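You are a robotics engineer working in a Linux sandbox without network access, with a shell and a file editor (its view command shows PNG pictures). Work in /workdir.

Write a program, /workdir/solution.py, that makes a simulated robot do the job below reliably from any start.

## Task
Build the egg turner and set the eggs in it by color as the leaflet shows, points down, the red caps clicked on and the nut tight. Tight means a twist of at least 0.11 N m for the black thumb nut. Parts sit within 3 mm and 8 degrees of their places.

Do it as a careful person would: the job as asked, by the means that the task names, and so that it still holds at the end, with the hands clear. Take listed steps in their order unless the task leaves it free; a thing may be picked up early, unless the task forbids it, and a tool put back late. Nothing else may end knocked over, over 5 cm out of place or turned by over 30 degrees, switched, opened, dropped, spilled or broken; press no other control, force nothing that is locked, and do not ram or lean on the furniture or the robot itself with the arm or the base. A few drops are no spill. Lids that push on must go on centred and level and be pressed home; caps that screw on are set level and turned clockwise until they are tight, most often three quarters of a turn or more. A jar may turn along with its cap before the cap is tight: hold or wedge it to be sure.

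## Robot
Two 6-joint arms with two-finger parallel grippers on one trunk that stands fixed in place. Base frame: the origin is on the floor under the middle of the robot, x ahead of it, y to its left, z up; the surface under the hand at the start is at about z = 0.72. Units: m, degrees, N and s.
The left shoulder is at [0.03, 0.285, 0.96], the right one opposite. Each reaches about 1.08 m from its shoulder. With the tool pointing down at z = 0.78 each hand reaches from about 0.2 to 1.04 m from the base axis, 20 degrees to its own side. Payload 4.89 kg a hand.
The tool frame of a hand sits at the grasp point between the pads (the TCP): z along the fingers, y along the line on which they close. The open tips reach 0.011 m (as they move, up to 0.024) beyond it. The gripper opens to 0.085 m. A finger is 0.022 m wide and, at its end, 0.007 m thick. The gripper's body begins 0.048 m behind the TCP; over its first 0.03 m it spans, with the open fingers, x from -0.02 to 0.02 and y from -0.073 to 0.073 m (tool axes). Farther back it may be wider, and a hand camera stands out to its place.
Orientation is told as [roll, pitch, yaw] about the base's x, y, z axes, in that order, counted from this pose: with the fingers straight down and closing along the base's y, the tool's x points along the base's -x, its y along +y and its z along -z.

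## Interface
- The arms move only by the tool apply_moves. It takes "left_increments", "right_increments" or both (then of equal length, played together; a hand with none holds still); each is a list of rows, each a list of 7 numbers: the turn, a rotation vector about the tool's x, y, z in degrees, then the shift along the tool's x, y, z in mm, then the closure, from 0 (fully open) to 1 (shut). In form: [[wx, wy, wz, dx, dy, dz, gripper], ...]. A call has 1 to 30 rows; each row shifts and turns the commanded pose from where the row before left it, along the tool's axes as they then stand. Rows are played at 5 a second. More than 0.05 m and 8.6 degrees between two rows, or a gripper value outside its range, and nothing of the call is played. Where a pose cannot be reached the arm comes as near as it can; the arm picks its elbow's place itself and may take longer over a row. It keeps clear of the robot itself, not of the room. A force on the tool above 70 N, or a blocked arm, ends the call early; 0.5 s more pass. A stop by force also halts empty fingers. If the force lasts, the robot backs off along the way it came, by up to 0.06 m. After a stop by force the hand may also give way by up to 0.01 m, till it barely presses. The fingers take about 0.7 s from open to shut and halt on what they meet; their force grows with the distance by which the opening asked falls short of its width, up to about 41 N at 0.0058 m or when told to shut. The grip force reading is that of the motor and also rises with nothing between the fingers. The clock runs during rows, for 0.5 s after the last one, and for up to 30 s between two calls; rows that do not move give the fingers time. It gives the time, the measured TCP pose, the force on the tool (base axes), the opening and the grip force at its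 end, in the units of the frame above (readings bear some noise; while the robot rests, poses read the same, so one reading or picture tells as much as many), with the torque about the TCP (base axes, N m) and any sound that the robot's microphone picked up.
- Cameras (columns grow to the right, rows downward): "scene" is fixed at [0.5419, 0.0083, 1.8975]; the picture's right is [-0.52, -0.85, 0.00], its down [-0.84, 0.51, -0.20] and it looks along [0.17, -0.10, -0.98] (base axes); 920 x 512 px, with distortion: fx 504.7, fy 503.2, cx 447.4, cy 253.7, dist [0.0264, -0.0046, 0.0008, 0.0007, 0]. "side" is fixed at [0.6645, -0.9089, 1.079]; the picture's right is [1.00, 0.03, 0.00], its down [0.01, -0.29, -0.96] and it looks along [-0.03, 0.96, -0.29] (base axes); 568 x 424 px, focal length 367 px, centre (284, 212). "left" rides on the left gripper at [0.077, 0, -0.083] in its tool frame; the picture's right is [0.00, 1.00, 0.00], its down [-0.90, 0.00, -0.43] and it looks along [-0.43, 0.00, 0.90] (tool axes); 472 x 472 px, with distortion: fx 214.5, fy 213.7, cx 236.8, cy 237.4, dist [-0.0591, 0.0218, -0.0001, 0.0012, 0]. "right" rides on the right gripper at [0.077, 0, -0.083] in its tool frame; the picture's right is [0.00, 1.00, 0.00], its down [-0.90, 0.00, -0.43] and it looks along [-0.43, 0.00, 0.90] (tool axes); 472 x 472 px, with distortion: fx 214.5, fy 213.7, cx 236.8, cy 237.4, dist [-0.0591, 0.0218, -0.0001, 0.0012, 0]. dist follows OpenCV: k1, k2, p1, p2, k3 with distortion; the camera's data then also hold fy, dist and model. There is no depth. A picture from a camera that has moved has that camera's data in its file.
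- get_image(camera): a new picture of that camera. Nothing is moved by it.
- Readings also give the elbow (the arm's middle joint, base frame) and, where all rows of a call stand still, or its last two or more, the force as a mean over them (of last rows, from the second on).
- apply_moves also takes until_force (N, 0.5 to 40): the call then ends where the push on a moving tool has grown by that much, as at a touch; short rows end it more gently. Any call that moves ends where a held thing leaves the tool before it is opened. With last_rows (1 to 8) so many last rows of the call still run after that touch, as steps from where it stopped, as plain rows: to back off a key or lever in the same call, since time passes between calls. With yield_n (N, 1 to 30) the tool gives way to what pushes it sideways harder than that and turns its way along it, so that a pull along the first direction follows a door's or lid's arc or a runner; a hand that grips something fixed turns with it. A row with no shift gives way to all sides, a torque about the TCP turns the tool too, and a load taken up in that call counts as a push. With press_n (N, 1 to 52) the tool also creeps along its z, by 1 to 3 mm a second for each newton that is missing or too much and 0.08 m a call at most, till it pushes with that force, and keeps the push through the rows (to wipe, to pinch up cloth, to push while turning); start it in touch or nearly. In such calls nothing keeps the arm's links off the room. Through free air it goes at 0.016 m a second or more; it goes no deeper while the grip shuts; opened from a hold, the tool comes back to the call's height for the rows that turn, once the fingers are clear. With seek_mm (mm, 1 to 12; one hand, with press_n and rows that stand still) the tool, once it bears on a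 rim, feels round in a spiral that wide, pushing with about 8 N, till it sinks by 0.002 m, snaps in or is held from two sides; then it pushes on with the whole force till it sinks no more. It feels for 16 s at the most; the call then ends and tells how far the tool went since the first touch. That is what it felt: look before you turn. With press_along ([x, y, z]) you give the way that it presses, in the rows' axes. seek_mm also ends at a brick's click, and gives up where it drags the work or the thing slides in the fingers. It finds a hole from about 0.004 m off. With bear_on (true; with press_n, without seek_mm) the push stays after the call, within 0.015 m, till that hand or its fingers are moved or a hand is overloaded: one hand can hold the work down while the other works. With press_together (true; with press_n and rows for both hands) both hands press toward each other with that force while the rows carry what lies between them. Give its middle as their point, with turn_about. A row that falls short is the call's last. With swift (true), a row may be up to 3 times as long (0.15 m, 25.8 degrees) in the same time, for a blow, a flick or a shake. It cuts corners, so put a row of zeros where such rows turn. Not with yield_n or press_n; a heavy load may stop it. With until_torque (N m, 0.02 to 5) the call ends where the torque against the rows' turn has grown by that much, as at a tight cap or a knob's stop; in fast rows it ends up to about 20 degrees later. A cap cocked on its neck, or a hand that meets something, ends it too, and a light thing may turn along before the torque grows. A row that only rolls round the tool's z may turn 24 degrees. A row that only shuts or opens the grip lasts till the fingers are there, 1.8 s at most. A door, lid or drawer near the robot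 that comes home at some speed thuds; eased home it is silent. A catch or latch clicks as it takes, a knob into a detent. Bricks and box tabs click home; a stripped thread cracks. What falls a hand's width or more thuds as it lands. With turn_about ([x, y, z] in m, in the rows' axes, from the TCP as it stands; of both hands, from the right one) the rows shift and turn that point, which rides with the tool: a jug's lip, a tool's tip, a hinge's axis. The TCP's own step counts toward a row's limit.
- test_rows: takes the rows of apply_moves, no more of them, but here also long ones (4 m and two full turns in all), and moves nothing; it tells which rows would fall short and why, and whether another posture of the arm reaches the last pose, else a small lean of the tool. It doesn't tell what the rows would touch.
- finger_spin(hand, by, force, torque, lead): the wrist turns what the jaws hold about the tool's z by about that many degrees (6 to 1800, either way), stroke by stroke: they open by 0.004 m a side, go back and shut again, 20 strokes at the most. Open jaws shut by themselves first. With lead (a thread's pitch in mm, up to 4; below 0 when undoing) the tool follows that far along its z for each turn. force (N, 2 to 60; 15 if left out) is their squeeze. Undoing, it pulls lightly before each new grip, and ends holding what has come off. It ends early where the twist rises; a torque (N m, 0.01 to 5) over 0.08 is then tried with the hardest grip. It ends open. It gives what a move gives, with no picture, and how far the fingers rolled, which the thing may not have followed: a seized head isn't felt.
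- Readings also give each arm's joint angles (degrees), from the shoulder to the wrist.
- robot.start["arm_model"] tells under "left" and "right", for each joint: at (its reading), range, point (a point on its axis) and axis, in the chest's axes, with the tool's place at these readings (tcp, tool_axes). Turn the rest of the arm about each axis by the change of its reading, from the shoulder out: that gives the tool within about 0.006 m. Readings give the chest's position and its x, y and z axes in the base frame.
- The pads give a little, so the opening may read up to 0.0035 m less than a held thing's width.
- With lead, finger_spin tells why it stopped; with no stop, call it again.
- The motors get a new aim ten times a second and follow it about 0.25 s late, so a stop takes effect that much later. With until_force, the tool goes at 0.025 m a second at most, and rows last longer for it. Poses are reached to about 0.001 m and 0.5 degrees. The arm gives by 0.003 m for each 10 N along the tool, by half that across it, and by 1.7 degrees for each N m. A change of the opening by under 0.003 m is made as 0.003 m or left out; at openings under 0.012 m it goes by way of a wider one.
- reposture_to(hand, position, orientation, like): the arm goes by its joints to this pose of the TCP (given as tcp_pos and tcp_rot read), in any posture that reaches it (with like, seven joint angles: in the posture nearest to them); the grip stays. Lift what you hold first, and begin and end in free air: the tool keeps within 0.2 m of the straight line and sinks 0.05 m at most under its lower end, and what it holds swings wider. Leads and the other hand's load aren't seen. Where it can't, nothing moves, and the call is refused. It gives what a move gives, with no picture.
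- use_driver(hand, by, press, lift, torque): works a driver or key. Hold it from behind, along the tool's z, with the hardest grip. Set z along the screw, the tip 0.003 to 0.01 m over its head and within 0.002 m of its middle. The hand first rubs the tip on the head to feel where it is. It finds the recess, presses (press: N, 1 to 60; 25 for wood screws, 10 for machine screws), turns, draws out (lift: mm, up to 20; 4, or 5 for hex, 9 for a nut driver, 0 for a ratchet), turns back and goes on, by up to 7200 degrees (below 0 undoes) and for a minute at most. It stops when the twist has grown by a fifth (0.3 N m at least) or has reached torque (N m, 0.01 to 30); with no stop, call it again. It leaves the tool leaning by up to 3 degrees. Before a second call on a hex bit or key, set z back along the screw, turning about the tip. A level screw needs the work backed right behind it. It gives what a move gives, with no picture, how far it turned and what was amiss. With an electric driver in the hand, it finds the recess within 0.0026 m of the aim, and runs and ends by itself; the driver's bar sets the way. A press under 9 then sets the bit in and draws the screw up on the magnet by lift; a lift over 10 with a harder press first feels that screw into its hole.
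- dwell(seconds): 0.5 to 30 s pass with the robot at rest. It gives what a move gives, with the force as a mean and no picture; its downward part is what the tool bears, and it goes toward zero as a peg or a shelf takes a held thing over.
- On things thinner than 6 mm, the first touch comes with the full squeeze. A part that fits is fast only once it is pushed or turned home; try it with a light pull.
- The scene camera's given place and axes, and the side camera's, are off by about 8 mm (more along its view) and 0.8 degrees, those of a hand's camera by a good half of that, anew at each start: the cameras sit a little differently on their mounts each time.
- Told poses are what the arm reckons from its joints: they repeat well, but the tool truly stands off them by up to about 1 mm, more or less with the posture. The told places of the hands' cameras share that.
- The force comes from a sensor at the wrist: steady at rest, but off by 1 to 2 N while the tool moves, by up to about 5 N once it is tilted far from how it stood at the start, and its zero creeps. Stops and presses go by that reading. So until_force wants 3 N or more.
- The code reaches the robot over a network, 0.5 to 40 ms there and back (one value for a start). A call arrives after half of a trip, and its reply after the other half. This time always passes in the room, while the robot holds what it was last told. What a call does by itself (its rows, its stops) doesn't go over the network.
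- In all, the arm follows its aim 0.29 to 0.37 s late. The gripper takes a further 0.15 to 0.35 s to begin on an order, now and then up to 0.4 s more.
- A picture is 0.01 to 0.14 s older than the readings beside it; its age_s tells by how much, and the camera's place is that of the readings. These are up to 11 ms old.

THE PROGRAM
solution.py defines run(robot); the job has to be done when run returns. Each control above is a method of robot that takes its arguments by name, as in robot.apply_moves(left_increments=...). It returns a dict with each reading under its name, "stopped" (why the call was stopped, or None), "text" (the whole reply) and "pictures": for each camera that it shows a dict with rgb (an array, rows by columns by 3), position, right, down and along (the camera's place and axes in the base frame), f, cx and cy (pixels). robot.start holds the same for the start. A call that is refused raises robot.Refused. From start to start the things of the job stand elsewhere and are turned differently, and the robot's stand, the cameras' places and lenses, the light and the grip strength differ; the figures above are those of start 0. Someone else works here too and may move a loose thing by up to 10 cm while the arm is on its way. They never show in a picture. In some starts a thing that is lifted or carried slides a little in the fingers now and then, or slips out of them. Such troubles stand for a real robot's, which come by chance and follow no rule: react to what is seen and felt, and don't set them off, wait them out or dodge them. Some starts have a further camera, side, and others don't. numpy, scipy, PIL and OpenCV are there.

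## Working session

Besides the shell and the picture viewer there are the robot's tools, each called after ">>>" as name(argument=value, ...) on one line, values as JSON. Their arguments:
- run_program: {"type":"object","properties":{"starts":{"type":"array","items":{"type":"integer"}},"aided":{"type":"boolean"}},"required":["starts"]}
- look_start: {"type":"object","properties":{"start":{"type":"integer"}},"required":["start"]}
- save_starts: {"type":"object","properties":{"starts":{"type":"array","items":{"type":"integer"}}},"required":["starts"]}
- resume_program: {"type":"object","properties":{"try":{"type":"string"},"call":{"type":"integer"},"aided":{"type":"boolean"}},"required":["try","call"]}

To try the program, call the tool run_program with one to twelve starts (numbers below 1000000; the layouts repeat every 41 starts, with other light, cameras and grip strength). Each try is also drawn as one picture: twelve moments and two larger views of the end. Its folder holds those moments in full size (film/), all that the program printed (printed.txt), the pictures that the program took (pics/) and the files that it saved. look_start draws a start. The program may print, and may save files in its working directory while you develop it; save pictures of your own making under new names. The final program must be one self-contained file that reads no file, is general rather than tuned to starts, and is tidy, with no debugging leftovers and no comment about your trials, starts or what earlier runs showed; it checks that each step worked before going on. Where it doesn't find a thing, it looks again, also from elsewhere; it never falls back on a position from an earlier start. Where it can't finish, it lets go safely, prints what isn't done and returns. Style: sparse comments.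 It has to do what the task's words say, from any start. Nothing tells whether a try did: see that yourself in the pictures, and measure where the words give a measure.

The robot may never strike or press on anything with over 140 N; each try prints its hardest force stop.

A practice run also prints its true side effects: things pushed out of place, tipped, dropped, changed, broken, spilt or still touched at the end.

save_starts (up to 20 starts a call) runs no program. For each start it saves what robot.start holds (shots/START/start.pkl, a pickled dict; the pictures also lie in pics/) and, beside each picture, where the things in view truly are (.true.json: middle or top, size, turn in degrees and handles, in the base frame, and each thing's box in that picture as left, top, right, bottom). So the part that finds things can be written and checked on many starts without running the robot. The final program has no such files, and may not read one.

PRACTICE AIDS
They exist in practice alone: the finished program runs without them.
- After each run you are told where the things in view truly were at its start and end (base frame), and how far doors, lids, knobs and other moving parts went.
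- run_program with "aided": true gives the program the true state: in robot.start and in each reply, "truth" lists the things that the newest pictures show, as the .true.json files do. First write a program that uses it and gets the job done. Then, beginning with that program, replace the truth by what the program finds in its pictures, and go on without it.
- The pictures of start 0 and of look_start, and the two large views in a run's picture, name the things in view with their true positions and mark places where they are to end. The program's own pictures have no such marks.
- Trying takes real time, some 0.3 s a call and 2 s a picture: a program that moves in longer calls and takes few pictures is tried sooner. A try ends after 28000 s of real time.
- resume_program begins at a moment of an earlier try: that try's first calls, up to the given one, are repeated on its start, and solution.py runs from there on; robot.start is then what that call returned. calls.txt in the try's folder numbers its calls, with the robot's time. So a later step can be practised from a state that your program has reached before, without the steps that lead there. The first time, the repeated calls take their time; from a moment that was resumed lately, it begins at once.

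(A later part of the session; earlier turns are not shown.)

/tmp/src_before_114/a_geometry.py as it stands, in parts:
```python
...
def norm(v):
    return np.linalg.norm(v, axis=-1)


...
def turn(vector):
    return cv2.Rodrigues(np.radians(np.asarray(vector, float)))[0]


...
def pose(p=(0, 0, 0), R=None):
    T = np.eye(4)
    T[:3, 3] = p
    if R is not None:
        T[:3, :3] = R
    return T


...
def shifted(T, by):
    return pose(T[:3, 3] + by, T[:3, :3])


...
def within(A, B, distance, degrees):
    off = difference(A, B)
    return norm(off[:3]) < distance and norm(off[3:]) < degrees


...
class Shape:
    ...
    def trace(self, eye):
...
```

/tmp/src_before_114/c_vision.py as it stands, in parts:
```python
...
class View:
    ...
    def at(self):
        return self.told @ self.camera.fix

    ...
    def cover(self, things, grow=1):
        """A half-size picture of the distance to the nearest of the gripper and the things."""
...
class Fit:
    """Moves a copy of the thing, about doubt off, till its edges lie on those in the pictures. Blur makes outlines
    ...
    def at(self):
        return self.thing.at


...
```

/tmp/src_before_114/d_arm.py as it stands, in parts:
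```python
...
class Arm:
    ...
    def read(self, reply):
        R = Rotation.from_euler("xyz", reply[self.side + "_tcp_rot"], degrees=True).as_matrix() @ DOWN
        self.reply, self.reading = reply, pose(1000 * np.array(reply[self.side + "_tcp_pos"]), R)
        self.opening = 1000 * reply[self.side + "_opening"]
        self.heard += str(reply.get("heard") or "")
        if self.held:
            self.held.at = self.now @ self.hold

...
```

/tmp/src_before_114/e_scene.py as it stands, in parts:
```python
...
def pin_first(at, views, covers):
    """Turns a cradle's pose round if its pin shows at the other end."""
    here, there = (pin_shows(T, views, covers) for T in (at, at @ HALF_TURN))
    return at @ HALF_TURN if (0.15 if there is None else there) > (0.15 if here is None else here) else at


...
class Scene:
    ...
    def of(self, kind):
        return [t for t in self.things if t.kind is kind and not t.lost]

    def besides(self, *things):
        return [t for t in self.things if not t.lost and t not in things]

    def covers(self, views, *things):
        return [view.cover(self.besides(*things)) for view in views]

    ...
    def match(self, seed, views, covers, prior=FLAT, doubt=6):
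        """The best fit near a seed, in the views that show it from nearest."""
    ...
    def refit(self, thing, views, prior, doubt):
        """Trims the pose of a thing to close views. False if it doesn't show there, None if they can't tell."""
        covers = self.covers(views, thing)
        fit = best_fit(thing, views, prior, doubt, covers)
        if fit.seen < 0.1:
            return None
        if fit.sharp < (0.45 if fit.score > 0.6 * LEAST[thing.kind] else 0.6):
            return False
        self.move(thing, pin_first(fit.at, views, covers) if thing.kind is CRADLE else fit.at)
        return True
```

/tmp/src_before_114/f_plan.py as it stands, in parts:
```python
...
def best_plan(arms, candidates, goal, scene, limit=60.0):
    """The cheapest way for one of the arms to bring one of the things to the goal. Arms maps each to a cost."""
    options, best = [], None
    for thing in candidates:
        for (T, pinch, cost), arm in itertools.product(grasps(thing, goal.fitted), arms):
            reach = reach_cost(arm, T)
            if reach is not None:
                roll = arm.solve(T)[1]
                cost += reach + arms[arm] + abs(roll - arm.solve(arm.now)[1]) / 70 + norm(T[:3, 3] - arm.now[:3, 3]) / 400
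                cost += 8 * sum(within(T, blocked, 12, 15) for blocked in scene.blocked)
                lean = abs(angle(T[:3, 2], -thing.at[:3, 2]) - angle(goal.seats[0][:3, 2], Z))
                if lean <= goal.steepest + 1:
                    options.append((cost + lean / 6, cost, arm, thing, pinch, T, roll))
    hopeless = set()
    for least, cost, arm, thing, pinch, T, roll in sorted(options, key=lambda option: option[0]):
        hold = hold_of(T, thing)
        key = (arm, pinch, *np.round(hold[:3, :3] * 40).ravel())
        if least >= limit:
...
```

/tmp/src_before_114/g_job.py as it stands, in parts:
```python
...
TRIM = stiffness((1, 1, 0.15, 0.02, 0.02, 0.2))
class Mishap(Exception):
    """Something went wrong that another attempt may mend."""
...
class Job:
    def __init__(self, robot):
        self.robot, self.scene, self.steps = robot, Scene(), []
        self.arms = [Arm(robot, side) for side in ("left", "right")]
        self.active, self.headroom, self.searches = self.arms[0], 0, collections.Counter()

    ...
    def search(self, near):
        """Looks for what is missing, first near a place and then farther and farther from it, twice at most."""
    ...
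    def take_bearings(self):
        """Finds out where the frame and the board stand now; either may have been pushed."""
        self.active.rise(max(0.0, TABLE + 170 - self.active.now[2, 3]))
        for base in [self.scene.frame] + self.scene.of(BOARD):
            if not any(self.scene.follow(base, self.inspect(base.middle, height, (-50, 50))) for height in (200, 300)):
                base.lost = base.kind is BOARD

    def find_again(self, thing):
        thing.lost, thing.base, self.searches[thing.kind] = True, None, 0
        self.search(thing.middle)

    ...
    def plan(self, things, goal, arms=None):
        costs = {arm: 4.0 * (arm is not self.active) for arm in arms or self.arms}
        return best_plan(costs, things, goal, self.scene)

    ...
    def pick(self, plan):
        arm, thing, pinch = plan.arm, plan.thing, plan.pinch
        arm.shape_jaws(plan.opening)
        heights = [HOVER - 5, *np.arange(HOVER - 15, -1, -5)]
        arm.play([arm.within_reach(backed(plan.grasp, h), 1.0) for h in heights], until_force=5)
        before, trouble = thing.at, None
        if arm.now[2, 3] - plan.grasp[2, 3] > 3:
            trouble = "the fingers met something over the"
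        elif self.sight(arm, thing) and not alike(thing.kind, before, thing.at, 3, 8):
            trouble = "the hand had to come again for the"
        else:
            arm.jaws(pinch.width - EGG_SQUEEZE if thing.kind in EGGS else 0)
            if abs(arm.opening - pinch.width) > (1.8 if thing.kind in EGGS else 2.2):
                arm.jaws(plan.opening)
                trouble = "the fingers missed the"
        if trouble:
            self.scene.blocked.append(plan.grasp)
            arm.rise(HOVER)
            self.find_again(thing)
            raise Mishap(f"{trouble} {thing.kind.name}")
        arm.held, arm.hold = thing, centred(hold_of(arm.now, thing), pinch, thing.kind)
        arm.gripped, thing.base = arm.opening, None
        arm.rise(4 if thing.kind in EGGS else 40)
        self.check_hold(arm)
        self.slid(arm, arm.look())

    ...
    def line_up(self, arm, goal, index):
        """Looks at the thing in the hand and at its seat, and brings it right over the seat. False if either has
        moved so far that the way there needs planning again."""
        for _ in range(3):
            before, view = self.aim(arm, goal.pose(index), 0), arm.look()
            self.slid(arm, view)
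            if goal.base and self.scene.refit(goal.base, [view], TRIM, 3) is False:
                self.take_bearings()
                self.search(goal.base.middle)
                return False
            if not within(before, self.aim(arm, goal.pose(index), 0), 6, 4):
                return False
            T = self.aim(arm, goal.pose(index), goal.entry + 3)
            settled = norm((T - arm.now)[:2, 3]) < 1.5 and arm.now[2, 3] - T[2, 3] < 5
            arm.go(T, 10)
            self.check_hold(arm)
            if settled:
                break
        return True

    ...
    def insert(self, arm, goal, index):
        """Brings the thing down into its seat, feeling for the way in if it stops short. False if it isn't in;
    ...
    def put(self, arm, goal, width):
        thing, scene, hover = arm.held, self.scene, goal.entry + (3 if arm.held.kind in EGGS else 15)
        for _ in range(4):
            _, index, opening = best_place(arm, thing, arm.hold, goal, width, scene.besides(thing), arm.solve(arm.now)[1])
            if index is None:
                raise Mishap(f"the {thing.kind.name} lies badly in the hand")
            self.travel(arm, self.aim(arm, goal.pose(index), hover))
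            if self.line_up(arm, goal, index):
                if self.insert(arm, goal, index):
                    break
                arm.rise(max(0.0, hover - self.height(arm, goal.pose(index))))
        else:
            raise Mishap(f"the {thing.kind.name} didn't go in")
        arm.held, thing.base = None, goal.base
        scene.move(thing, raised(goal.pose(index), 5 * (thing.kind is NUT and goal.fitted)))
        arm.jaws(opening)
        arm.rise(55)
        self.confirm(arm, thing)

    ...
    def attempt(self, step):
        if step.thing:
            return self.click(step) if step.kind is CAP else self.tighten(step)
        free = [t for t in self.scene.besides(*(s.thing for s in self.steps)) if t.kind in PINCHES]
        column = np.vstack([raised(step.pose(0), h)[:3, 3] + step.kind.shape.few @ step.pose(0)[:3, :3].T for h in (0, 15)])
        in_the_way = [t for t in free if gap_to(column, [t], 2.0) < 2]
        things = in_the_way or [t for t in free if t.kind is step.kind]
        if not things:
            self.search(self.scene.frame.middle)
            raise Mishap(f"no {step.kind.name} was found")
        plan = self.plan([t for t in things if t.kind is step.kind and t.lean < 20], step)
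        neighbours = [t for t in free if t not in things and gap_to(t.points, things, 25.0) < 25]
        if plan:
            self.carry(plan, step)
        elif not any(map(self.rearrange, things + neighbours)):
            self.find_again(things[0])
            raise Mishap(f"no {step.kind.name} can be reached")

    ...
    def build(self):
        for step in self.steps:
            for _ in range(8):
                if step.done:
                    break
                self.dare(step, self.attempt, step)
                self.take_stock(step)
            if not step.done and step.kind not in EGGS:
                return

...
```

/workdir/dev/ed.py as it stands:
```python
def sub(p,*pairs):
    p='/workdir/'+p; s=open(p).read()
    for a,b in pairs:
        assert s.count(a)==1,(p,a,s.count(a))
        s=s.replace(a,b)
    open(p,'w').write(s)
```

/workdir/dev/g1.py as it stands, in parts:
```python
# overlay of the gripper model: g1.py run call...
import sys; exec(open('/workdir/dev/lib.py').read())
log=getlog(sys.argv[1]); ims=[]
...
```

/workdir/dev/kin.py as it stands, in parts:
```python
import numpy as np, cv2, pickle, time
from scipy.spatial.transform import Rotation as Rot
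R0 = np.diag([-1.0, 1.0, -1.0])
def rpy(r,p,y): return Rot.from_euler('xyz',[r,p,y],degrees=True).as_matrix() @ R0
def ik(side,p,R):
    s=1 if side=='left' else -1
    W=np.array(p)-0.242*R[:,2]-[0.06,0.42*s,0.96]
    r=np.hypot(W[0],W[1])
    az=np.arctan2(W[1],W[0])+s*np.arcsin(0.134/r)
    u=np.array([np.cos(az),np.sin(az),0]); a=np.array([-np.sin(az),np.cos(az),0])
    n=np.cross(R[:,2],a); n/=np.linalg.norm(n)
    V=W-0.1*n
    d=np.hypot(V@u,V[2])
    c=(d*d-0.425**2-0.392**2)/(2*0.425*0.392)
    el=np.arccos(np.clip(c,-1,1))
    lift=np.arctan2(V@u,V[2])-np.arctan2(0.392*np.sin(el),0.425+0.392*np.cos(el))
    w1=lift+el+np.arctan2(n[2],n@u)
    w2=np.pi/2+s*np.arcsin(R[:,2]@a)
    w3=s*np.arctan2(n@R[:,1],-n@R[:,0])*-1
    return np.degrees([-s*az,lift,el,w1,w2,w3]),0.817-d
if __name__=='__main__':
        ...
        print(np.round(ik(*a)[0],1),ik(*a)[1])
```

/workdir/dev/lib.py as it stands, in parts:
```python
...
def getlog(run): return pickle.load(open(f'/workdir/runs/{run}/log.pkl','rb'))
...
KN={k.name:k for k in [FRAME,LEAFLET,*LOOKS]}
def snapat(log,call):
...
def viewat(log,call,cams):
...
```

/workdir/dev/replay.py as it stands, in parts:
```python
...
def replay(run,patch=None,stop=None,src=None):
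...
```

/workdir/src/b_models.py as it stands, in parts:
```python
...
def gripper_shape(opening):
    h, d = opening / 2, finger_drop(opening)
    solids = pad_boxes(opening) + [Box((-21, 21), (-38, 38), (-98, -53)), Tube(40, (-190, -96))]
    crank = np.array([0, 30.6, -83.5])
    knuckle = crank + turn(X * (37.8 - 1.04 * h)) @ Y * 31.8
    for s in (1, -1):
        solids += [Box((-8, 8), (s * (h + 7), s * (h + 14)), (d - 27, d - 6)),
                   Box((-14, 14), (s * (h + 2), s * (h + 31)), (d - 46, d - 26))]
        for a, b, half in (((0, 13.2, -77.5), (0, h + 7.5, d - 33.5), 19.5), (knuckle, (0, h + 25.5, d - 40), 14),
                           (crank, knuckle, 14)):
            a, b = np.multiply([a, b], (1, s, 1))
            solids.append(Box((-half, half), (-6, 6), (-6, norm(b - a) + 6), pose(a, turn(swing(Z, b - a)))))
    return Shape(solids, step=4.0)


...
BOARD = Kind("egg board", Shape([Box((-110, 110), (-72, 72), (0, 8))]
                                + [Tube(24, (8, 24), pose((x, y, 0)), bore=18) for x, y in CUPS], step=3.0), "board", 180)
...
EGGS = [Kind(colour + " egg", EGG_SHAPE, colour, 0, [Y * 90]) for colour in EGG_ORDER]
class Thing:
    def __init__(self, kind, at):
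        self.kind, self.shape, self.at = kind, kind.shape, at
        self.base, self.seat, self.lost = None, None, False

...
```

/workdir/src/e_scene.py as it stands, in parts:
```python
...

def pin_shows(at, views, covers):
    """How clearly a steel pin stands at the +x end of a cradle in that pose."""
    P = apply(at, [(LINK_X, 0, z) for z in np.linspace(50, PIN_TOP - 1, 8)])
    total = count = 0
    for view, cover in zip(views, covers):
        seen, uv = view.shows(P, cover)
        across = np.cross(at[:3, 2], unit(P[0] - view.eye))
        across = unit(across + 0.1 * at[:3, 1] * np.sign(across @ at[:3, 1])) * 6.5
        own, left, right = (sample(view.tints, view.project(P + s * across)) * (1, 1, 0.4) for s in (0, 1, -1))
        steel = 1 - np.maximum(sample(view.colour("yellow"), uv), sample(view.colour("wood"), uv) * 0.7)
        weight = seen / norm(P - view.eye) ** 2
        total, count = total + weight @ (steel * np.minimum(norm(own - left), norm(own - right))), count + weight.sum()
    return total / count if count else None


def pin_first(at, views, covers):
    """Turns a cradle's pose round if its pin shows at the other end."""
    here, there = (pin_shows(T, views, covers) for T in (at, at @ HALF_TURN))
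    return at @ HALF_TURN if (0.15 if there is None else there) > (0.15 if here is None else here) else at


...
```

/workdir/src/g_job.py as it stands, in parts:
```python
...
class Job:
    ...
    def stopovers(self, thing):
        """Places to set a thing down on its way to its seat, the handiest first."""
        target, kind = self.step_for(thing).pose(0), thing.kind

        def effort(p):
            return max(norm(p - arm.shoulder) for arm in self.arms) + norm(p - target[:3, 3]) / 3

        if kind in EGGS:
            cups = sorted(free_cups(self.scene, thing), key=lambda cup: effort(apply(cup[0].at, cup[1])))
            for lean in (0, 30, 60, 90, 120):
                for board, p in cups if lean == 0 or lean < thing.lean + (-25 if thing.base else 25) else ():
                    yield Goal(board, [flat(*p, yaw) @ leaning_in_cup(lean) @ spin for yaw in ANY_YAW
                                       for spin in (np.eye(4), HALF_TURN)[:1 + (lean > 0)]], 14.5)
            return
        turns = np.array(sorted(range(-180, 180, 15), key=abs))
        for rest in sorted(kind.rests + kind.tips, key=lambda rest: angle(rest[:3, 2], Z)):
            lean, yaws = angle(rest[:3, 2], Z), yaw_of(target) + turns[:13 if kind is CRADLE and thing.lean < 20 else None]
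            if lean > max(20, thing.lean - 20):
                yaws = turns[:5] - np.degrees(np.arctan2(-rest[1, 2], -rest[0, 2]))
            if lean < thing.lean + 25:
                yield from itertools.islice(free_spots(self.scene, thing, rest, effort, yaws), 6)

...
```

```bash
cd /workdir; cat > dev/pin.py <<'E'
import sys; sys.path.insert(0,'/workdir/dev'); from replay import *
run=sys.argv[1]
def patch(G):
    f=G['pin_first']; out=G['OUT']=[]
    def g(at,views,covers):
        h,t=(G['pin_shows'](T,views,covers) for T in (at,at@G['HALF_TURN'])); r=f(at,views,covers)
        if len(views)==1: out.append(f"{G['FAKE'].k}:{'-' if h is None else round(float(h),2)}/{'-' if t is None else round(float(t),2)}{'!' if r is not at else ''}")
        return r
    G['pin_first']=g; G['print']=lambda *a:None
G=replay(run,patch,int(sys.argv[2])); print(run,*G['OUT'])
E
(python3 dev/pin.py 017_start114 240; python3 dev/pin.py 017_start43 90; python3 dev/pin.py 017_start85 90 ) > /tmp/o1 2>&1 &
(for s in 89 92 111 112 118; do python3 dev/pin.py 017_start$s 100; done) > /tmp/o2 2>&1; wait; cat /tmp/o1 /tmp/o2
```

```text
017_start114 59:1.04/0.02 61:1.01/- 75:0.17/0.0 77:-/0.0 90:0.37/0.0 92:0.13/0.0 94:-/0.0 107:0.18/0.0 117:0.25/0.0 119:-/0.19! 131:0.04/0.13! 142:0.17/0.0 144:-/0.0 157:0.37/0.0 159:0.3/0.01 169:0.17/0.0 179:0.29/0.01 189:0.16/0.0 199:0.3/0.0 209:0.18/0.0 219:0.3/0.01 221:-/0.17! 233:0.0/0.04!
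017_start43 43:1.21/0.02 45:1.17/- 58:1.1/0.1 62:0.18/0.0 64:-/0.0 77:0.34/0.0 79:0.38/0.0 81:-/0.0
017_start85 43:0.22/0.0 45:-/0.0 58:0.31/0.0 60:0.88/0.02 62:0.67/- 75:0.94/0.05 78:0.16/0.0 80:-/0.0
017_start89 41:0.41/0.0 43:-/0.0 56:0.37/0.0 58:0.12/0.0 60:-/0.0 73:0.44/0.0 75:0.2/0.0 77:-/0.0 90:-/0.01 92:-/0.03
017_start92 42:0.12/0.0 44:-/0.0 57:0.4/0.0 59:0.15/0.0 61:-/0.0 74:0.34/0.0 76:0.19/0.0 78:-/0.0 91:0.26/0.0
017_start111 43:0.12/0.0 45:-/0.0 58:0.39/0.0 60:0.14/0.0 62:-/0.0 75:0.33/0.0 77:0.18/0.0 79:-/0.0 92:0.26/0.0
017_start112 22:0.19/0.0 24:-/0.0 37:0.44/0.0 39:0.17/0.0 41:-/0.0 54:0.37/0.0 56:0.18/0.0 58:-/0.0 71:0.26/0.0
017_start118 22:0.19/0.0 24:-/0.0 37:0.39/0.0 39:0.22/0.0 41:-/0.0 54:0.29/0.0 56:1.16/0.03 58:0.75/- 70:1.12/0.09 72:0.23/0.0 74:-/0.0 87:0.27/0.0
```

```bash
cd /workdir; awk -F'[][ ]' '$2>=27 && $2<=58' runs/017_start114/trace.txt | cut -c1-190; grep -h "fit egg board\|fit frame" runs/017*/trace.txt runs/012*/trace.txt | awk '{k=($4=="egg")?"board":"frame"; for(i=1;i<=NF;i++){if($i=="sharp")s=$(i+1); if($i=="seen")n=$(i+1); if($i=="score")c=$(i+1)}; if(s<0.62) print k,c,s,n}' | sort | head -50;  grep -h "fit egg board" runs/0[01]*/trace.txt | wc -l
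```

```text
[27 72.2]    fit brown egg score 0.88 sharp 0.89 seen 1.00 moved [-0.25  0.52  0.14] [ 1.11  0.6  -0.04]
[27 72.2]  pick right cost 14.1 at [ 728.88 -366.11  747.4 ] lean 54 roll -28 thing lean 83
[28 72.2]    apply_moves {'until_force': 5} z 747.7 F [-0.6, -1.3, -0.9] open 0.0592 
[29 76.5]    fit brown egg score 0.67 sharp 0.74 seen 1.00 moved [ 0.15  0.1  -0.14] [ 0.78  0.42 -0.41]
[32 78.9]  gripped 41.9 force 4.0
[35 89.8]    fit egg board score 0.15 sharp 0.45 seen 0.44 moved [ 0.79 -0.99 -0.04] [-0.   0.  -0.1]
[48 157.4] == BEARINGS [790.81  99.75] 0.07203526982134026
[48 157.4]  lined up False brown egg [-129.66 -279.2   188.42] lean [ 9.28 15.22]
[50 164.3]  SLID [1.4  0.01 1.03] [ 0.01 -9.57 -0.  ]
[50 164.3]    fit egg board score 0.21 sharp 0.61 seen 0.39 moved [ 1.24 -0.74 -0.16] [-0.    0.   -0.01]
[50 164.3]  lined up False brown egg [ -68.79 -276.85   52.83] lean [-2.68 -9.18]
[52 166.4]    fit egg board score 0.25 sharp 0.60 seen 0.53 moved [ 0.8   0.3  -0.14] [ 0.   -0.   -0.09]
[53 167.8]  lined up True brown egg [ -66.25 -277.68   54.7 ] lean [ 0.16 -0.01]
[54 167.8]    apply_moves {'until_force': 5} z 772.3 F [0.0, -0.2, -0.9] open 0.0416 stopped in row 10 (right hand): the force on the tool changed by as mu
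[54 170.2]  lowered to 2.0 brown egg [ -66.25 -277.57   39.1 ] lean [ 0.16 -0.01]
[54 170.2]  inserted True brown egg [ -66.25 -277.57   39.1 ] lean [ 0.16 -0.01]
[57 172.7]    fit brown egg score 0.69 sharp 0.78 seen 0.85 moved [-0.87  0.58 -0.12] [-0.27 -0.07 -0.  ]
[57 172.7]  put brown egg [ -67.53 -277.09   36.93] lean [-0.25 -0.06]
[57 172.7] === ATTEMPT cradle 1
board 0.15 0.45 0.44
board 0.21 0.61 0.39
board 0.25 0.60 0.53
board 0.33 0.46 0.41
board 0.33 0.47 0.42
board 0.42 0.60 0.24
board 0.44 0.55 0.26
board 0.46 0.57 0.45
board 0.52 0.57 0.45
54
```

```bash
cd /workdir; sed -n 200,330p src/c_vision.py
```

```text
LOOSE = stiffness((30, 30, 30, 40, 40, 40))


def reach_in(view, thing, doubt):
    return float(np.clip(doubt * view.f[0] / norm(thing.middle - view.eye), 1.5, 14))


def doubts(doubt):
    return [*np.geomspace(doubt, 1.0, int(np.log(doubt) / 0.45) + 2), 0.8]


class Fit:
    """Moves a copy of the thing, about doubt off, till its edges lie on those in the pictures. Blur makes outlines
    swell or shrink a little, which is fitted along."""

    def __init__(self, thing, views, prior, doubt, covers):
        self.thing, gone = Thing(thing.kind, thing.at), np.zeros(7)
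        prior = linalg.block_diag(prior, 1 / 0.2 ** 2)
        for off in doubts(doubt):
            self.edges = [Edges(v, self.thing, c, reach_in(v, thing, off)) for v, c in zip(views, covers)]
            miss, J, _ = joined(e.terms(self.at) for e in self.edges)
            weight, scale, outer = joined((e.weight, e.scale, e.outer) for e in self.edges)
            miss, J = miss + gone[6] * outer, np.c_[J, outer]
            step, H = robust_step(J, miss, weight, prior, gone, scale)
            self.thing.at, gone = moved(self.at, step[:6]), gone + step
        miss += J @ step
        tinted, contrast, strength = joined((e.tinted, e.step, e.strength) for e in self.edges)
        good = np.exp(-0.5 * (miss / 0.7) ** 2) * np.clip(strength / 3 - 0.5, 0, 1)
        self.seen = sum(e.outer.sum() / max(e.count, 1) for e in self.edges)
        self.sharp = good[tinted].sum() / (tinted.sum() + 3)
        self.score = (good * np.clip(contrast / 0.35, 0, 1))[tinted].sum() / (tinted.sum() + 3)
        self.cost = weight @ np.log1p((miss / 0.35) ** 2) / max(weight.sum(), 1e-6)

    @property
    def at(self):
        return self.thing.at


def calibrate(camera, views, frame, others=()):
    """Finds how the camera sits, from the frame and the open pads in views at several rolls. Gives the frame's fit."""
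    frame, gone = Thing(frame.kind, frame.at), np.zeros(12)
    prior = np.diag(1 / np.array([30, 30, 0.3, 0.01, 0.01, 30, 6, 6, 6, 0.6, 0.6, 0.6]) ** 2)
    gone[2:5] = frame.at[2, 3] - TABLE, *swing(Z, frame.at[:3, 2])[:2]
    gone[6:] = *camera.fix[:3, 3], *turn_of(camera.fix[:3, :3])
    for off in (14, 12, 9, 6, 4, 2.5, 1.5, 1, 1):
        terms = []
        for view in views:
            cover = view.cover(others, 2 + 2 * (off > 6))
            edges = Edges(view, frame, cover, reach_in(view, frame, off))
            terms.append((*edges.terms(frame.at), edges.weight, edges.scale))
            if off < 3:
                pads = Edges(view, Thing(PADS, view.tool), np.full_like(cover, 1e4), 1.5 * off)
                miss, J, K = pads.terms(view.tool)
                terms.append((miss, 0 * J, K, 0.4 * pads.weight * pads.outer * (pads.points[:, 2] > -8), pads.scale))
        miss, J, K, weight, scale = joined(terms)
        step = robust_step(np.hstack([J, K]), miss, weight, prior, gone, scale)[0]
        frame.at, camera.fix, gone = moved(frame.at, step[:6]), camera.fix @ twist(step[6:]), gone + step
    return Fit(frame, views, FLAT, 1.5, [view.cover(others) for view in views])


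class Sweep:
    """The views laid onto level planes over a patch of the table, in which to look for a kind of thing."""

    def __init__(self, views, things, lo, hi, cell=3.0):
        self.views, self.lo, self.cell = views, np.asarray(lo, float), cell
        self.xy = np.dstack(np.meshgrid(*(np.arange(a, b, cell) for a, b in zip(lo, hi)), indexing="ij"))
        self.covers, self.planes = [v.cover(things, 2) for v in views], {}

    def layer(self, colour, z):
        """The mean and the least of that colour over the views, less a half; zero where nothing is seen."""
        shape = self.xy.shape[:2]
        if z not in self.planes:
            P = np.c_[self.xy.reshape(-1, 2), np.full(np.prod(shape), TABLE + z)]
            self.planes[z] = [(seen.reshape(shape) * (300 / norm(P - v.eye).reshape(shape)).astype(np.float32) ** 2,
                               uv.reshape(*shape, 2).astype(np.float32))
                              for v, cover in zip(self.views, self.covers) for seen, uv in [v.shows(P, cover)]]
        weights = np.array([w for w, _ in self.planes[z]])
        values = np.array([cv2.remap(v.colour(colour), uv, None, cv2.INTER_LINEAR) - 0.5
                           for v, (_, uv) in zip(self.views, self.planes[z])])
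        total = weights.sum(0)
        least = np.where(weights > 0, values, 0.5).min(0) * (total > 0)
        return ((weights * values).sum(0) / (total + 1e-6)).astype(np.float32), least.astype(np.float32)

    def table(self, near):
        """Corners of the wood that is seen in one piece around that point."""
        wood = ndimage.binary_opening(self.layer("table", 0)[0] > 0.1, iterations=int(12 / self.cell) + 1)
        labels, count = ndimage.label(wood)
        around = np.bincount(labels[norm(self.xy - near[:2]) < 300], minlength=count + 1)
        around[0] = 0
        points = self.xy[np.isin(labels, np.flatnonzero(around * self.cell ** 2 > 3000))]
        return cv2.convexHull(points.astype(np.float32))[:, 0] if len(points) else np.zeros((0, 2), np.float32)

    def within(self, corners):
        mask = np.zeros(self.xy.shape[:2], np.uint8)
        cv2.fillConvexPoly(mask, np.round((corners - self.lo)[:, ::-1] / self.cell).astype(np.int32), 1)
        return mask > 0

    def stencil(self, kind, at, z, rim):
        n = int((kind.shape.radius + norm(apply(at, kind.shape.centre)[:2]) + rim) / self.cell) + 2
        xy = np.dstack(np.meshgrid(*[np.arange(-n, n + 1) * self.cell] * 2, indexing="ij")).reshape(-1, 2)
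        P = apply(inv(at), np.c_[xy, np.full(len(xy), z)])
        d = kind.shape.distance(P).reshape(2 * n + 1, -1)
        inner = (d < 0.1) & (P[:, 2] < kind.steel).reshape(d.shape)
        gap = cv2.distanceTransform((d >= 0.1).astype(np.uint8), cv2.DIST_L2, 3)
        return inner.astype(np.float32), ((gap > 0) & (gap <= rim / self.cell)).astype(np.float32)

    def search(self, kind, rests, heights, count, where=None, rim=9.0, span=None, colour=None):
        """The likeliest poses, turned within the span if one is given, best first, each with its match from -1 to 1."""
        layers = [self.layer(colour or kind.colour, z) for z in heights]
        best, poses, which = np.full(self.xy.shape[:2], -2, np.float32), [], np.zeros(self.xy.shape[:2], int)
        for rest in rests:
            stencils = [self.stencil(kind, rest, z, rim) for z in heights]
            inner, outer = (sum(s[k].sum() for s in stencils) for k in (0, 1))
            period = kind.period if abs(rest[2, 2]) > 0.9 else 360
            for yaw in np.arange(*((0, period or 1) if span is None else span), np.clip(600 / kind.shape.radius, 4, 30)):
                score = 0
                for (mean, least), (a, b) in zip(layers, stencils):
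                    if a.any():
                        spin = cv2.getRotationMatrix2D((len(a) // 2,) * 2, float(yaw), 1)
                        a, b = (cv2.warpAffine(k, spin, k.shape) for k in (a / inner, b / outer))
                        score = score + cv2.filter2D(mean, -1, a, borderType=cv2.BORDER_CONSTANT) \
                            - cv2.filter2D(least, -1, b, borderType=cv2.BORDER_CONSTANT)
                which[score > best], best = len(poses), np.maximum(best, score)
                poses.append(flat(0, 0, TABLE, yaw) @ rest)
        if where is not None:
            best[~where] = -2
        apart = 2 * int(min(kind.shape.radius, 30) * 0.8 / self.cell) + 1
        peaks = np.argwhere((best == ndimage.maximum_filter(best, apart)) & (best > 0.1))
        peaks = sorted(map(tuple, peaks), key=lambda p: -best[p])[:count]
        return [(Thing(kind, shifted(poses[which[p]], (*self.xy[p], 0))), float(best[p])) for p in peaks]
```

```bash
cd /workdir; cat > /tmp/t.py <<'E'
import sys,re; exec(open('/workdir/dev/lib.py').read())
rng=np.random.default_rng(0); out={'egg board':[], 'frame':[]}
for tr in sorted(glob.glob('runs/01[27]*/trace.txt')):
    run=tr.split('/')[1]; log=getlog(run); n={'egg board':0,'frame':0}
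    for l in open(tr):
        m=re.match(r'\[(\d+) .*fit (egg board|frame) score',l)
        if not m or n[m[2]]>=3 or (m[2]=='frame' and rng.random()<0.8): continue
        k=int(m[1]); n[m[2]]+=1
        try: S,cams=snapat(log,k); v=viewat(log,k,cams)
        except Exception as e: continue
        b=S.of(KN[m[2]])[0]; cov=S.covers([v],b)
        if m[2]=='egg board':
            e=Thing(EGGS[0],v.tool@pose((0,0,12))); cov=[v.cover(S.besides(b)+[e])]
        f=Fit(b,[v],TRIM,3,cov); row=[]
        for d in (8,8,15,15,30,30,60,75,75):
            g=Fit(Thing(b.kind,shifted(b.at,turn(Z*rng.uniform(0,360))@X*d)),[v],TRIM,3,cov); row.append(g.sharp if norm(g.at[:3,3]-f.at[:3,3])>4 and g.seen>0.1 else 0)
        out[m[2]].append((f.sharp,max(row)))
for k,v in out.items(): v=np.array(v); print(k,'true',np.sort(v[:,0])[:12],'\n displaced',np.sort(v[:,1])[::-1][:14],len(v))
E
python3 /tmp/t.py
```

```text
egg board true [0.42 0.43 0.46 0.48 0.48 0.54 0.55 0.57 0.57 0.59 0.62 0.63] 
 displaced [0.64 0.63 0.6  0.53 0.52 0.5  0.48 0.48 0.46 0.46 0.44 0.44 0.42 0.41] 19
frame true [0.6  0.71 0.74 0.75 0.77 0.81 0.81 0.82 0.82 0.83 0.83 0.85] 
 displaced [0.73 0.72 0.7  0.7  0.7  0.7  0.67 0.65 0.65 0.64 0.63 0.63 0.6  0.59] 37
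```

```bash
cd /workdir; python3 - <<'E'
s=open('/tmp/t.py').read()
s=s.replace("row.append(g.sharp if norm(g.at[:3,3]-f.at[:3,3])>4 and g.seen>0.1 else 0)","row.append((g.sharp,g.score,d) if norm(g.at[:3,3]-f.at[:3,3])>4 and g.seen>0.1 else (0,0,d))")
s=s.replace("out[m[2]].append((f.sharp,max(row)))","out[m[2]].append((f.sharp,f.score)); print(run,k,m[2],'%.2f/%.2f seen %.2f |'%(f.sharp,f.score,f.seen),*['%.2f/%.2f'%r[:2] for r in row])")
s=s[:s.index('for k,v in out')]
open('/tmp/t2.py','w').write(s)
E
python3 /tmp/t2.py | sed 's/0\././g' | sort -k3,3 | awk 'NR<20 || NR%2==0'
```

```text
012_start45 33 egg board .71/.58 seen .68 | .48/.23 .48/.21 .38/.03 .45/.04 .44/.04 .46/.04 .34/.05 .39/.09 .38/.02
012_start45 35 egg board .76/.54 seen .67 | .00/.00 .63/.46 .53/.23 .50/.07 .39/.03 .40/.06 .47/.04 .53/.19 .35/.02
012_start45 54 egg board .78/.49 seen .62 | .46/.26 .27/.09 .34/.02 .26/.01 .23/.05 .22/.03 .31/.03 .20/.02 .36/.11
012_start47 34 egg board .55/.43 seen .26 | .24/.04 .40/.02 .32/.03 .35/.00 .27/.01 .27/.01 .34/.08 .27/.03 .33/.03
012_start47 36 egg board .59/.41 seen .24 | .44/.06 .36/.01 .36/.06 .39/.08 .22/.01 .41/.04 .26/.02 .21/.01 .30/.06
012_start55 269 egg board .64/.36 seen .60 | .41/.30 .34/.20 .16/.05 .47/.20 .30/.03 .48/.24 .34/.04 .29/.06 .27/.05
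012_start55 271 egg board .54/.29 seen .53 | .39/.14 .41/.05 .32/.13 .35/.09 .29/.07 .37/.03 .36/.02 .39/.07 .37/.09
012_start58 382 egg board .57/.46 seen .45 | .00/.00 .40/.25 .26/.07 .30/.09 .23/.04 .37/.08 .34/.01 .31/.04 .31/.04
012_start58 384 egg board .69/.54 seen .47 | .50/.26 .46/.14 .35/.09 .50/.35 .36/.05 .33/.08 .46/.11 .44/.07 .46/.04
017_start111 35 egg board .62/.60 seen .53 | .53/.42 .31/.13 .19/.01 .21/.01 .16/.03 .39/.32 .18/.01 .17/.01 .23/.02
017_start114 35 egg board .46/.17 seen .45 | .37/.05 .28/.04 .29/.02 .31/.09 .35/.02 .30/.05 .40/.05 .42/.07 .35/.05
017_start114 50 egg board .42/.19 seen .38 | .34/.05 .38/.08 .30/.04 .41/.04 .37/.07 .33/.05 .33/.06 .39/.08 .46/.05
017_start114 52 egg board .43/.17 seen .52 | .33/.12 .37/.10 .31/.04 .39/.17 .39/.14 .37/.07 .41/.09 .35/.06 .33/.05
017_start43 36 egg board .80/.51 seen .30 | .64/.43 .49/.03 .26/.01 .29/.01 .31/.03 .31/.03 .33/.05 .43/.05 .34/.03
017_start85 35 egg board .63/.22 seen .36 | .53/.15 .46/.12 .60/.22 .42/.09 .38/.12 .39/.12 .41/.07 .39/.09 .37/.04
017_start89 304 egg board .48/.34 seen .43 | .52/.31 .21/.01 .32/.18 .39/.17 .07/.00 .16/.00 .08/.01 .24/.16 .21/.01
017_start89 306 egg board .48/.33 seen .42 | .40/.25 .40/.25 .31/.18 .22/.11 .11/.00 .31/.16 .20/.01 .13/.00 .15/.01
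017_start89 34 egg board .57/.53 seen .43 | .38/.14 .44/.10 .43/.08 .41/.06 .36/.05 .30/.05 .35/.09 .30/.04 .43/.28
017_start92 34 egg board .73/.63 seen .65 | .40/.21 .38/.32 .32/.04 .19/.01 .15/.02 .16/.02 .32/.02 .19/.03 .30/.01
012_start45 113 frame .83/.74 seen .58 | .58/.44 .53/.34 .28/.07 .40/.09 .20/.02 .24/.01 .32/.01 .25/.05 .23/.00
012_start45 73 frame .89/.87 seen .67 | .70/.43 .28/.01 .27/.08 .36/.01 .25/.01 .22/.01 .20/.00 .27/.00 .22/.04
012_start47 53 frame .89/.87 seen .66 | .25/.07 .46/.34 .35/.00 .70/.42 .70/.62 .25/.05 .14/.01 .11/.00 .18/.00
012_start55 37 frame .85/.79 seen .66 | .53/.42 .38/.23 .19/.06 .66/.40 .22/.01 .72/.62 .29/.16 .23/.09 .15/.01
012_start55 91 frame .60/.53 seen .46 | .33/.02 .33/.20 .18/.02 .19/.00 .16/.00 .27/.00 .09/.02 .06/.00 .46/.19
012_start58 180 frame .93/.67 seen .44 | .70/.24 .70/.24 .28/.01 .49/.33 .51/.39 .35/.01 .31/.04 .43/.03 .36/.07
012_start67 32 frame .91/.90 seen 1.00 | .63/.32 .37/.10 .35/.23 .25/.02 .19/.01 .21/.01 .17/.01 .18/.01 .29/.03
012_start67 343 frame .88/.81 seen .55 | .21/.00 .49/.42 .13/.01 .07/.02 .32/.22 .22/.02 .11/.02 .09/.01 .24/.02
012_start77 179 frame .86/.85 seen .15 | .16/.02 .34/.15 .24/.00 .18/.01 .17/.01 .29/.02 .22/.01 .17/.00 .22/.01
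017_start111 175 frame .90/.88 seen .26 | .59/.03 .19/.01 .15/.00 .25/.00 .18/.00 .13/.01 .16/.03 .25/.02 .29/.02
017_start111 86 frame .82/.74 seen .54 | .48/.36 .53/.20 .42/.26 .15/.01 .31/.10 .14/.01 .23/.03 .13/.00 .24/.04
017_start112 166 frame .85/.85 seen .15 | .32/.03 .39/.01 .35/.18 .18/.00 .20/.02 .20/.02 .23/.03 .28/.02 .26/.02
017_start118 115 frame .86/.75 seen .62 | .45/.18 .47/.34 .34/.02 .46/.34 .41/.21 .58/.48 .22/.00 .17/.00 .27/.06
017_start118 212 frame .81/.77 seen .57 | .48/.35 .39/.02 .37/.03 .25/.04 .20/.02 .24/.02 .22/.02 .19/.01 .24/.01
017_start43 138 frame .71/.62 seen .37 | .33/.04 .41/.23 .32/.04 .64/.51 .25/.01 .14/.00 .20/.06 .27/.02 .18/.01
017_start85 123 frame .89/.68 seen .59 | .44/.24 .40/.22 .37/.02 .25/.01 .33/.00 .33/.01 .34/.02 .27/.01 .37/.03
017_start85 69 frame .75/.55 seen .66 | .30/.00 .27/.01 .22/.00 .28/.00 .32/.15 .26/.01 .27/.01 .22/.02 .21/.00
017_start92 121 frame .83/.81 seen .59 | .24/.02 .61/.31 .27/.02 .47/.42 .14/.01 .29/.01 .11/.01 .25/.05 .63/.49
017_start92 51 frame .86/.84 seen .62 | .58/.45 .48/.42 .67/.41 .34/.00 .17/.03 .13/.00 .48/.06 .26/.02 .19/.02
```

```bash
cd /workdir; python3 - <<'E'
exec(open('/workdir/dev/ed.py').read())
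sub('src/b_models.py',("(-6, 6), (-6, norm(b - a) + 6)","(-6.8, 6.8), (-6, norm(b - a) + 6)"),
 ("self.base, self.seat, self.lost = None, None, False","self.base, self.seat, self.lost, self.misses = None, None, False, 0"))
sub('src/e_scene.py',("(0.15 if there is None else there) > (0.15 if here is None else here)","(0.06 if there is None else there) > (0.4 if here is None else here)"),
 ("""else 0.6):
            return False
""","""else 0.6):
            return None if thing.kind is BOARD and fit.score > 0.1 else False
"""))
sub('src/f_plan.py',("cost += 8 * sum(within(T, blocked, 12, 15) for blocked in scene.blocked)",
 "cost += 5 * sum(within(T, blocked, 14, degrees) for blocked in scene.blocked for degrees in (15, np.inf))"))
sub('src/g_job.py',
("self.active, self.headroom, self.searches = self.arms[0], 0, collections.Counter()",
 "self.active, self.headroom, self.searches, self.just_measured = self.arms[0], 0, collections.Counter(), False"),
("""                base.lost = base.kind is BOARD
""","""                base.lost = base.kind is BOARD
        self.just_measured = True
        self.search(self.scene.frame.middle)
"""),
("""            self.scene.blocked.append(plan.grasp)
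""","""            self.scene.blocked.append(plan.grasp)
            thing.misses += 1
"""),
("arm.gripped, thing.base = arm.opening, None","arm.gripped, thing.base, thing.misses = arm.opening, None, 0"),
("""TRIM, 3) is False:
                self.take_bearings()
                self.search(goal.base.middle)
                return False
""","""TRIM, 3) is False and not self.just_measured:
                raise Mishap(f"the {goal.base.kind.name} seems to have moved")
"""),
("arm.held, thing.base = None, goal.base","arm.held, thing.base, self.just_measured = None, goal.base, False"),
("if t.kind is step.kind and t.lean < 20], step)","if t.kind is step.kind and t.lean < 20 and t.misses < 2], step)"),
("""            self.find_again(things[0])
""","""            things[0].misses = 0
            self.scene.blocked.clear()
            self.find_again(things[0])
"""),
("            for _ in range(8):\n                if step.done","            for _ in range(12):\n                if step.done"))
E
(python3 dev/p1.py "range(0,20)" > /tmp/o1 2>&1 &  python3 dev/p1.py "range(20,40)" > /tmp/o2 2>&1; wait); cat /tmp/o1 /tmp/o2 | cut -c1-200
```

```text
0 [799.  -5.]  | L L L | m R13/13 b L8/8 | c R4/4 R8/8 R26/26 | n R | e R8/8 R R R R R t6
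1 [788.  -4.]  L30/51> | L L L | m R b L4/4 | c L13/13 R8/8 R13/13 | n R | e R4/4 R R R R R t7
2 [794.  99.]  R45/62> | R L L | m L b L | c R13/13 R19/19 R26/26 | n R4/4 | e R26/26 R8/8 R13/13 R R R t14
3 [745.  55.]  R23/68> | L L L | m R13/13 b L | c L L13/13 R13/13 | n R | e R4/4 R R R R R t9
4 [785.   4.]  L42/31> R42/42> | L L L | m R b L13/13 | c R R8/8 R13/13 | n R | e R4/4 R R R R R t7
5 [683. 101.]  | L L L | m R b L | c L L L | n R | e R R R R R R t9
6 [688. 112.]  R55/19> | L L L>L | m R b L | c L L L | n R | e R4/4 R R R R R t9
7 [742.  50.]  L18/64> | L L L | m R b L | c L8/8 R4/4 R13/13 | n R | e R4/4 R R R R R t10
8 [785. 101.]  | L L L | m R b L | c L8/8 L13/13 R26/26 | n R | e L L13/13 L R R R t5
9 [789. 103.]  | L L L | m R b L | c L8/8 L19/19 L26/26 | n R | e L13/13 R8/8 L R R R t7
10 [694. 103.]  L6/56> | L L L | m R b L | c L L8/8 R13/13 | n R | e R4/4 R R R R R t9
11 [691. 102.]  | L L R | m R b L | c L R R26/26 | n R | e R4/4 R R R R R t8
12 [694. 113.]  | L L L | m L b L | c L L L8/8 | n R | e R4/4 R R R R R t7
13 [693.  44.]  L55/26> | L L L | m R b L | c L4/4 R R | n R | e R R R R R R t8
14 [746. 102.]  L11/32> | L L L | m R b L | c L L8/8 R19/19 | n R | e R13/13 R R R R R t10
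15 [793.  46.]  | L L L | m R b L | c L8/8 R13/13 L13/13 | n R | e R13/13 R R4/4 R R R t8
16 [791. 102.]  R24/50> | L L L>L | m L b L | c R8/8 R19/19 R26/26 | n R | e R26/26 R8/8 R13/13 R R R t12
17 [836.  54.]  | L L L>L | m R8/8 b L13/13 | c R13/13 R26/26 R26/26 | n R4/4 | e L R8/8 L R R4/4 R t10
18 [691.  98.]  | L L R | m R13/13 b L | c L R R8/8 | n R | e R4/4 R R R R R t6
19 [794.  98.]  R6/50> R0/30> | L L L>L | m R b L | c L4/4 L8/8 L26/26 | n R4/4 | e L L19/19 L R R R t12
20 [638. 253.]  | L L L | m R b L | c L L L | n R | e L L L L L L t7
21 [788.   1.]  R18/66> | R L L | m R13/13 b L | c R R8/8 R13/13 | n R | e R4/4 R R R R R t7
22 [790.  -1.]  R33/52> | R L L | m R b L4/4 | c R R8/8 R13/13 | n R | e R4/4 R R R R R4/4 t6
23 [742.  57.]  | L L L>L | m R b L | c L8/8 L8/8 R13/13 | n R | e R4/4 R R R R R t6
24 [638. 349.]  | L L L | m L8/8 b L | c L L L | n L | e L L L L L L t7
25 [787.  11.]  R54/29> R54/59> | L L L | m R b L | c R R13/13 R26/26 | n R | e R8/8 R R R R R t8
26 [790.  97.]  R34/65> | L L L | m R b L | c L13/13 L13/13 R26/26 | n R | e L L13/13 L R R R t8
27 [693. 146.]  | L L L | m R b L | c L L8/8 L8/8 | n L | e L L L L L L t7
28 [639. 351.]  | L L L | m L b L | c L L L | n L | e L L L L L L t6
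29 [735.  95.]  R42/40> | L L L | m R b L | c R R8/8 R19/19 | n R | e R8/8 R R R R R t10
30 [792.  92.]  | L L L | m L4/4 b L | c L13/13 L19/19 R26/26 | n R | e R19/19 R4/4 R8/8 R19/19 R R t6
31 [637. 246.]  L36/27> | L L L | m L4/4 b L | c L L L | n L | e L L L L L L t6
32 [791.  99.]  R48/33> | R L L | m L8/8 b L | c L19/19 L13/13 R26/26 | n R | e L R8/8 L R R R t8
33 [795. 104.]  | L L L | m L4/4 b L | c L8/8 R19/19 R26/26 | n R4/4 | e L8/8 L13/13 L R R4/4 R t11
34 [690. 155.]  | L L L | m L b L | c L L L4/4 | n R | e R13/13 R R R R R t8
35 [738.  43.]  | L L L4/4 | m R8/8 b L | c L R R8/8 | n R | e R4/4 R R R R R t8
36 [790. 100.]  | L L13/13 L13/13 | m R b L | c L13/13 L13/13 L26/26 | n R | e L13/13 L13/13 L R19/19 R R t8
37 [788. 102.]  R60/36> | L L L | m L b L | c L13/13 L13/13 R26/26 | n R | e L L8/8 L R R R t8
38 [792.  97.]  | L L L | m R b L | c L8/8 L13/13 R26/26 | n R | e L8/8 L8/8 L R R R t8
39 [648. 352.]  L54/58> | L L>L8/8 L>L | m L b L | c L L L | n L | e L L L L L L t11
```

```bash
cd /workdir; for d in runs/*/; do r=$(basename $d); [ -f $d/trace.txt ] || continue; s=$(grep -c "_DROPS" $d/solution.py); echo "$r sab=$s picks=$(grep -c ' pick ' $d/trace.txt) slid=$(grep -c SLID $d/trace.txt) | $(grep MISHAP $d/trace.txt | sed 's/.*MISHAP the //' | sort | uniq -c | tr -s ' ' | tr '\n' ';' | cut -c1-150)"; done; cat dev/q2.py; cat dev/sab.py
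```

```text
008_start0 sab=0 picks=16 slid=0 |  1 fingers missed the link bar;
008_start21 sab=0 picks=2 slid=0 |  1 cradle didn't go in; 1 cradle slipped out;
009_start0 sab=0 picks=1 slid=0 | 
010_start17 sab=0 picks=3 slid=0 |  1 [105 225.0] !!! MISHAP no cradle can be reached; 1 [111 240.9] !!! MISHAP no cradle can be reached; 1 [117 255.7] !!! MISHAP no cradle can be reach
010_start19 sab=0 picks=23 slid=0 |  1 cradle wasn't where it had been; 6 fingers met something over the white egg;
011_start19 sab=0 picks=0 slid=0 | 
012_start45 sab=0 picks=18 slid=1 |  1 cradle wasn't where it had been;
012_start47 sab=0 picks=23 slid=0 |  1 fingers missed the link bar; 5 hand had to come again for the thumb nut;
012_start55 sab=0 picks=16 slid=0 | 
012_start58 sab=0 picks=22 slid=1 |  1 blue egg slipped out; 1 cradle slipped out; 1 cradle wasn't where it had been; 1 link bar slipped out;
012_start67 sab=0 picks=14 slid=1 |  1 [1052 2137.3] !!! MISHAP no blue egg was found; 1 [1188 2418.8] !!! MISHAP no blue egg was found; 1 [1324 2696.2] !!! MISHAP no blue egg was found;
012_start77 sab=0 picks=16 slid=2 |  1 fingers met something over the motor;
013_start5 sab=0 picks=6 slid=0 | 
013_start9 sab=0 picks=6 slid=1 | 
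014_start8 sab=0 picks=6 slid=0 | 
014_start9 sab=0 picks=6 slid=0 | 
015_start1 sab=2 picks=4 slid=0 |  1 [103 210.0] !!! MISHAP no cradle can be reached; 1 [109 221.1] !!! MISHAP no cradle can be reached; 1 [115 232.4] !!! MISHAP no cradle can be reach
015_start8 sab=2 picks=6 slid=0 |  1 [133 265.6] !!! MISHAP no motor can be reached; 1 [139 276.9] !!! MISHAP no motor can be reached; 1 [145 290.0] !!! MISHAP no motor can be reached;
016_start26 sab=2 picks=32 slid=11 |  1 [47 113.2] !!! MISHAP no way to take the brown egg showed; 1 [53 130.9] !!! MISHAP no way to take the brown egg showed; 1 [59 148.5] !!! MISHAP no 
016_start33 sab=2 picks=26 slid=9 |  8 [779 1768.2] !!! MISHAP no white egg was found; 2 blue egg slipped out; 1 blue egg wasn't where it had been; 2 brown egg slipped out; 1 link bar sl
017_start111 sab=0 picks=16 slid=0 | 
017_start112 sab=0 picks=16 slid=1 | 
017_start114 sab=0 picks=14 slid=1 |  2 cradle lies badly in the hand; 2 cradle slipped out; 1 cradle wasn't where it had been; 7 fingers met something over the cradle;
017_start118 sab=0 picks=17 slid=1 |  1 thumb nut lies badly in the hand;
017_start43 sab=0 picks=16 slid=2 | 
017_start85 sab=0 picks=16 slid=1 | 
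017_start89 sab=0 picks=21 slid=3 |  1 cradle slipped out;
017_start92 sab=0 picks=16 slid=1 | 
# q2.py "[layouts]" step_index count : drop the step's part at random resting poses near things and see if the planner copes
import sys; _a=sys.argv; __name__='x'; exec(open('/workdir/dev/p1.py').read())
K,N=int(_a[2]),int(_a[3]); IM=[]
for n in eval(_a[1]):
    job,ok=layout(n); S=job.scene; job.steps=leaflet_steps(S.frame); rng=np.random.default_rng(n+K)
    for step in job.steps[:K]: dostep(job,step)
    step=job.steps[K]; thing=[t for t in S.of(step.kind) if all(s.thing is not t for s in job.steps)][0]; home=thing.middle; out=[]
    keep=[(t,t.at,t.base) for t in S.things]
    for _ in range(N):
        for t,at,b in keep: t.at,t.base=at,b
        step.thing=None; thing.base=None; others=S.besides(thing)
        while True:
            u=rng.uniform(0,1)**0.5; p=home*(1-u)+step.pose(0)[:3,3]*u+rng.normal(size=3)*45
            rest=step.kind.rests[rng.integers(len(step.kind.rests))] if step.kind not in EGGS else pose(Z*21.5,turn(Y*84))
            T=flat(*p[:2],TABLE,rng.uniform(0,360))@rest
            if S.frame.distance(np.array([[*p[:2],TABLE+4]]))[0]<0: T=raised(T,6.4)
            g=gap_to(apply(raised(T,0.6),thing.shape.points),others,50.)
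            if g>0 and S.on_table(p,30) and (g<8 or rng.random()<0.15): break
        thing.at=T; t0=time.time(); r=dostep(job,step,[thing])
        if 'FAIL' in r:
            for x in [t for t in S.besides(thing,*[s.thing for s in job.steps]) if t.kind in PINCHES and gap_to(t.points,[thing],25.)<25]:
                r+='+'+(rearr(job,x,None) or 'x')
            r+=dostep(job,step,[thing]) if '+' in r else ''
        out.append(r+('(%.0fs)'%(time.time()-t0) if time.time()-t0>20 else ''))
        if r.endswith('FAIL') or r.endswith('x'):
            im=np.full((300,300,3),255,np.uint8); c=thing.middle; px=lambda Q:np.c_[150-(Q[:,1]-c[1])/1.3,150-(Q[:,0]-c[0])/1.3].astype(int)
            for x in S.besides():
                for q in px(apply(x.at,x.shape.points)): cv2.circle(im,tuple(map(int,q)),0,(255,0,0) if x is thing else (120,120,120))
            cv2.putText(im,f'{n} {c[:2].round()} lean {thing.lean:.0f}',(4,14),0,0.45,(0,0,0),1); IM.append(im)
    print(n,step.name,*out,flush=True)
if IM: grid(IM[:15],5,f'/tmp/q{K}.png')


# deliberate drops, to practise the recovery
_DROPS = {'brown egg': [1, 4], 'blue egg': [1, 4], 'white egg': [1, 4]}
_N, _play, _travel, _ARMED = collections.Counter(), Arm.play, Job.travel, []
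def _trav(j, arm, goal):
    if arm.held:
        _N[arm.held.kind.name] += 1
        if _N[arm.held.kind.name] in _DROPS.get(arm.held.kind.name, ()): _ARMED.append(arm)
    return _travel(j, arm, goal)
def _sab(arm, poses, partner=None, **o):
    if arm not in _ARMED: return _play(arm, poses, partner, **o)
    _ARMED.clear(); rng = np.random.default_rng(int(abs(arm.now[0, 3]) * 1000))
    rows = arm.rows(poses); k = int(len(rows) * rng.uniform(0.5, 1.0)); rows = (rows + arm.still(6))[:k + 3]
    for i in range(max(k - 1, 0), len(rows)): rows[i] = rows[i][:6] + [float(1 - (arm.gripped + 8) / OPEN)]
    rows += [[0] * 6 + [rows[-1][6]]] * 3
    for s in range(0, len(rows), 30): arm.note(arm.robot.apply_moves(**{arm.side + '_increments': rows[s:s + 30]}))
    _say('### DROPPED', arm.held.kind.name, arm.held.middle, arm.heard)
    arm.jaws(OPEN * (1 - arm.closure)); return 'left the tool'
Job.travel, Arm.play = _trav, _sab
```

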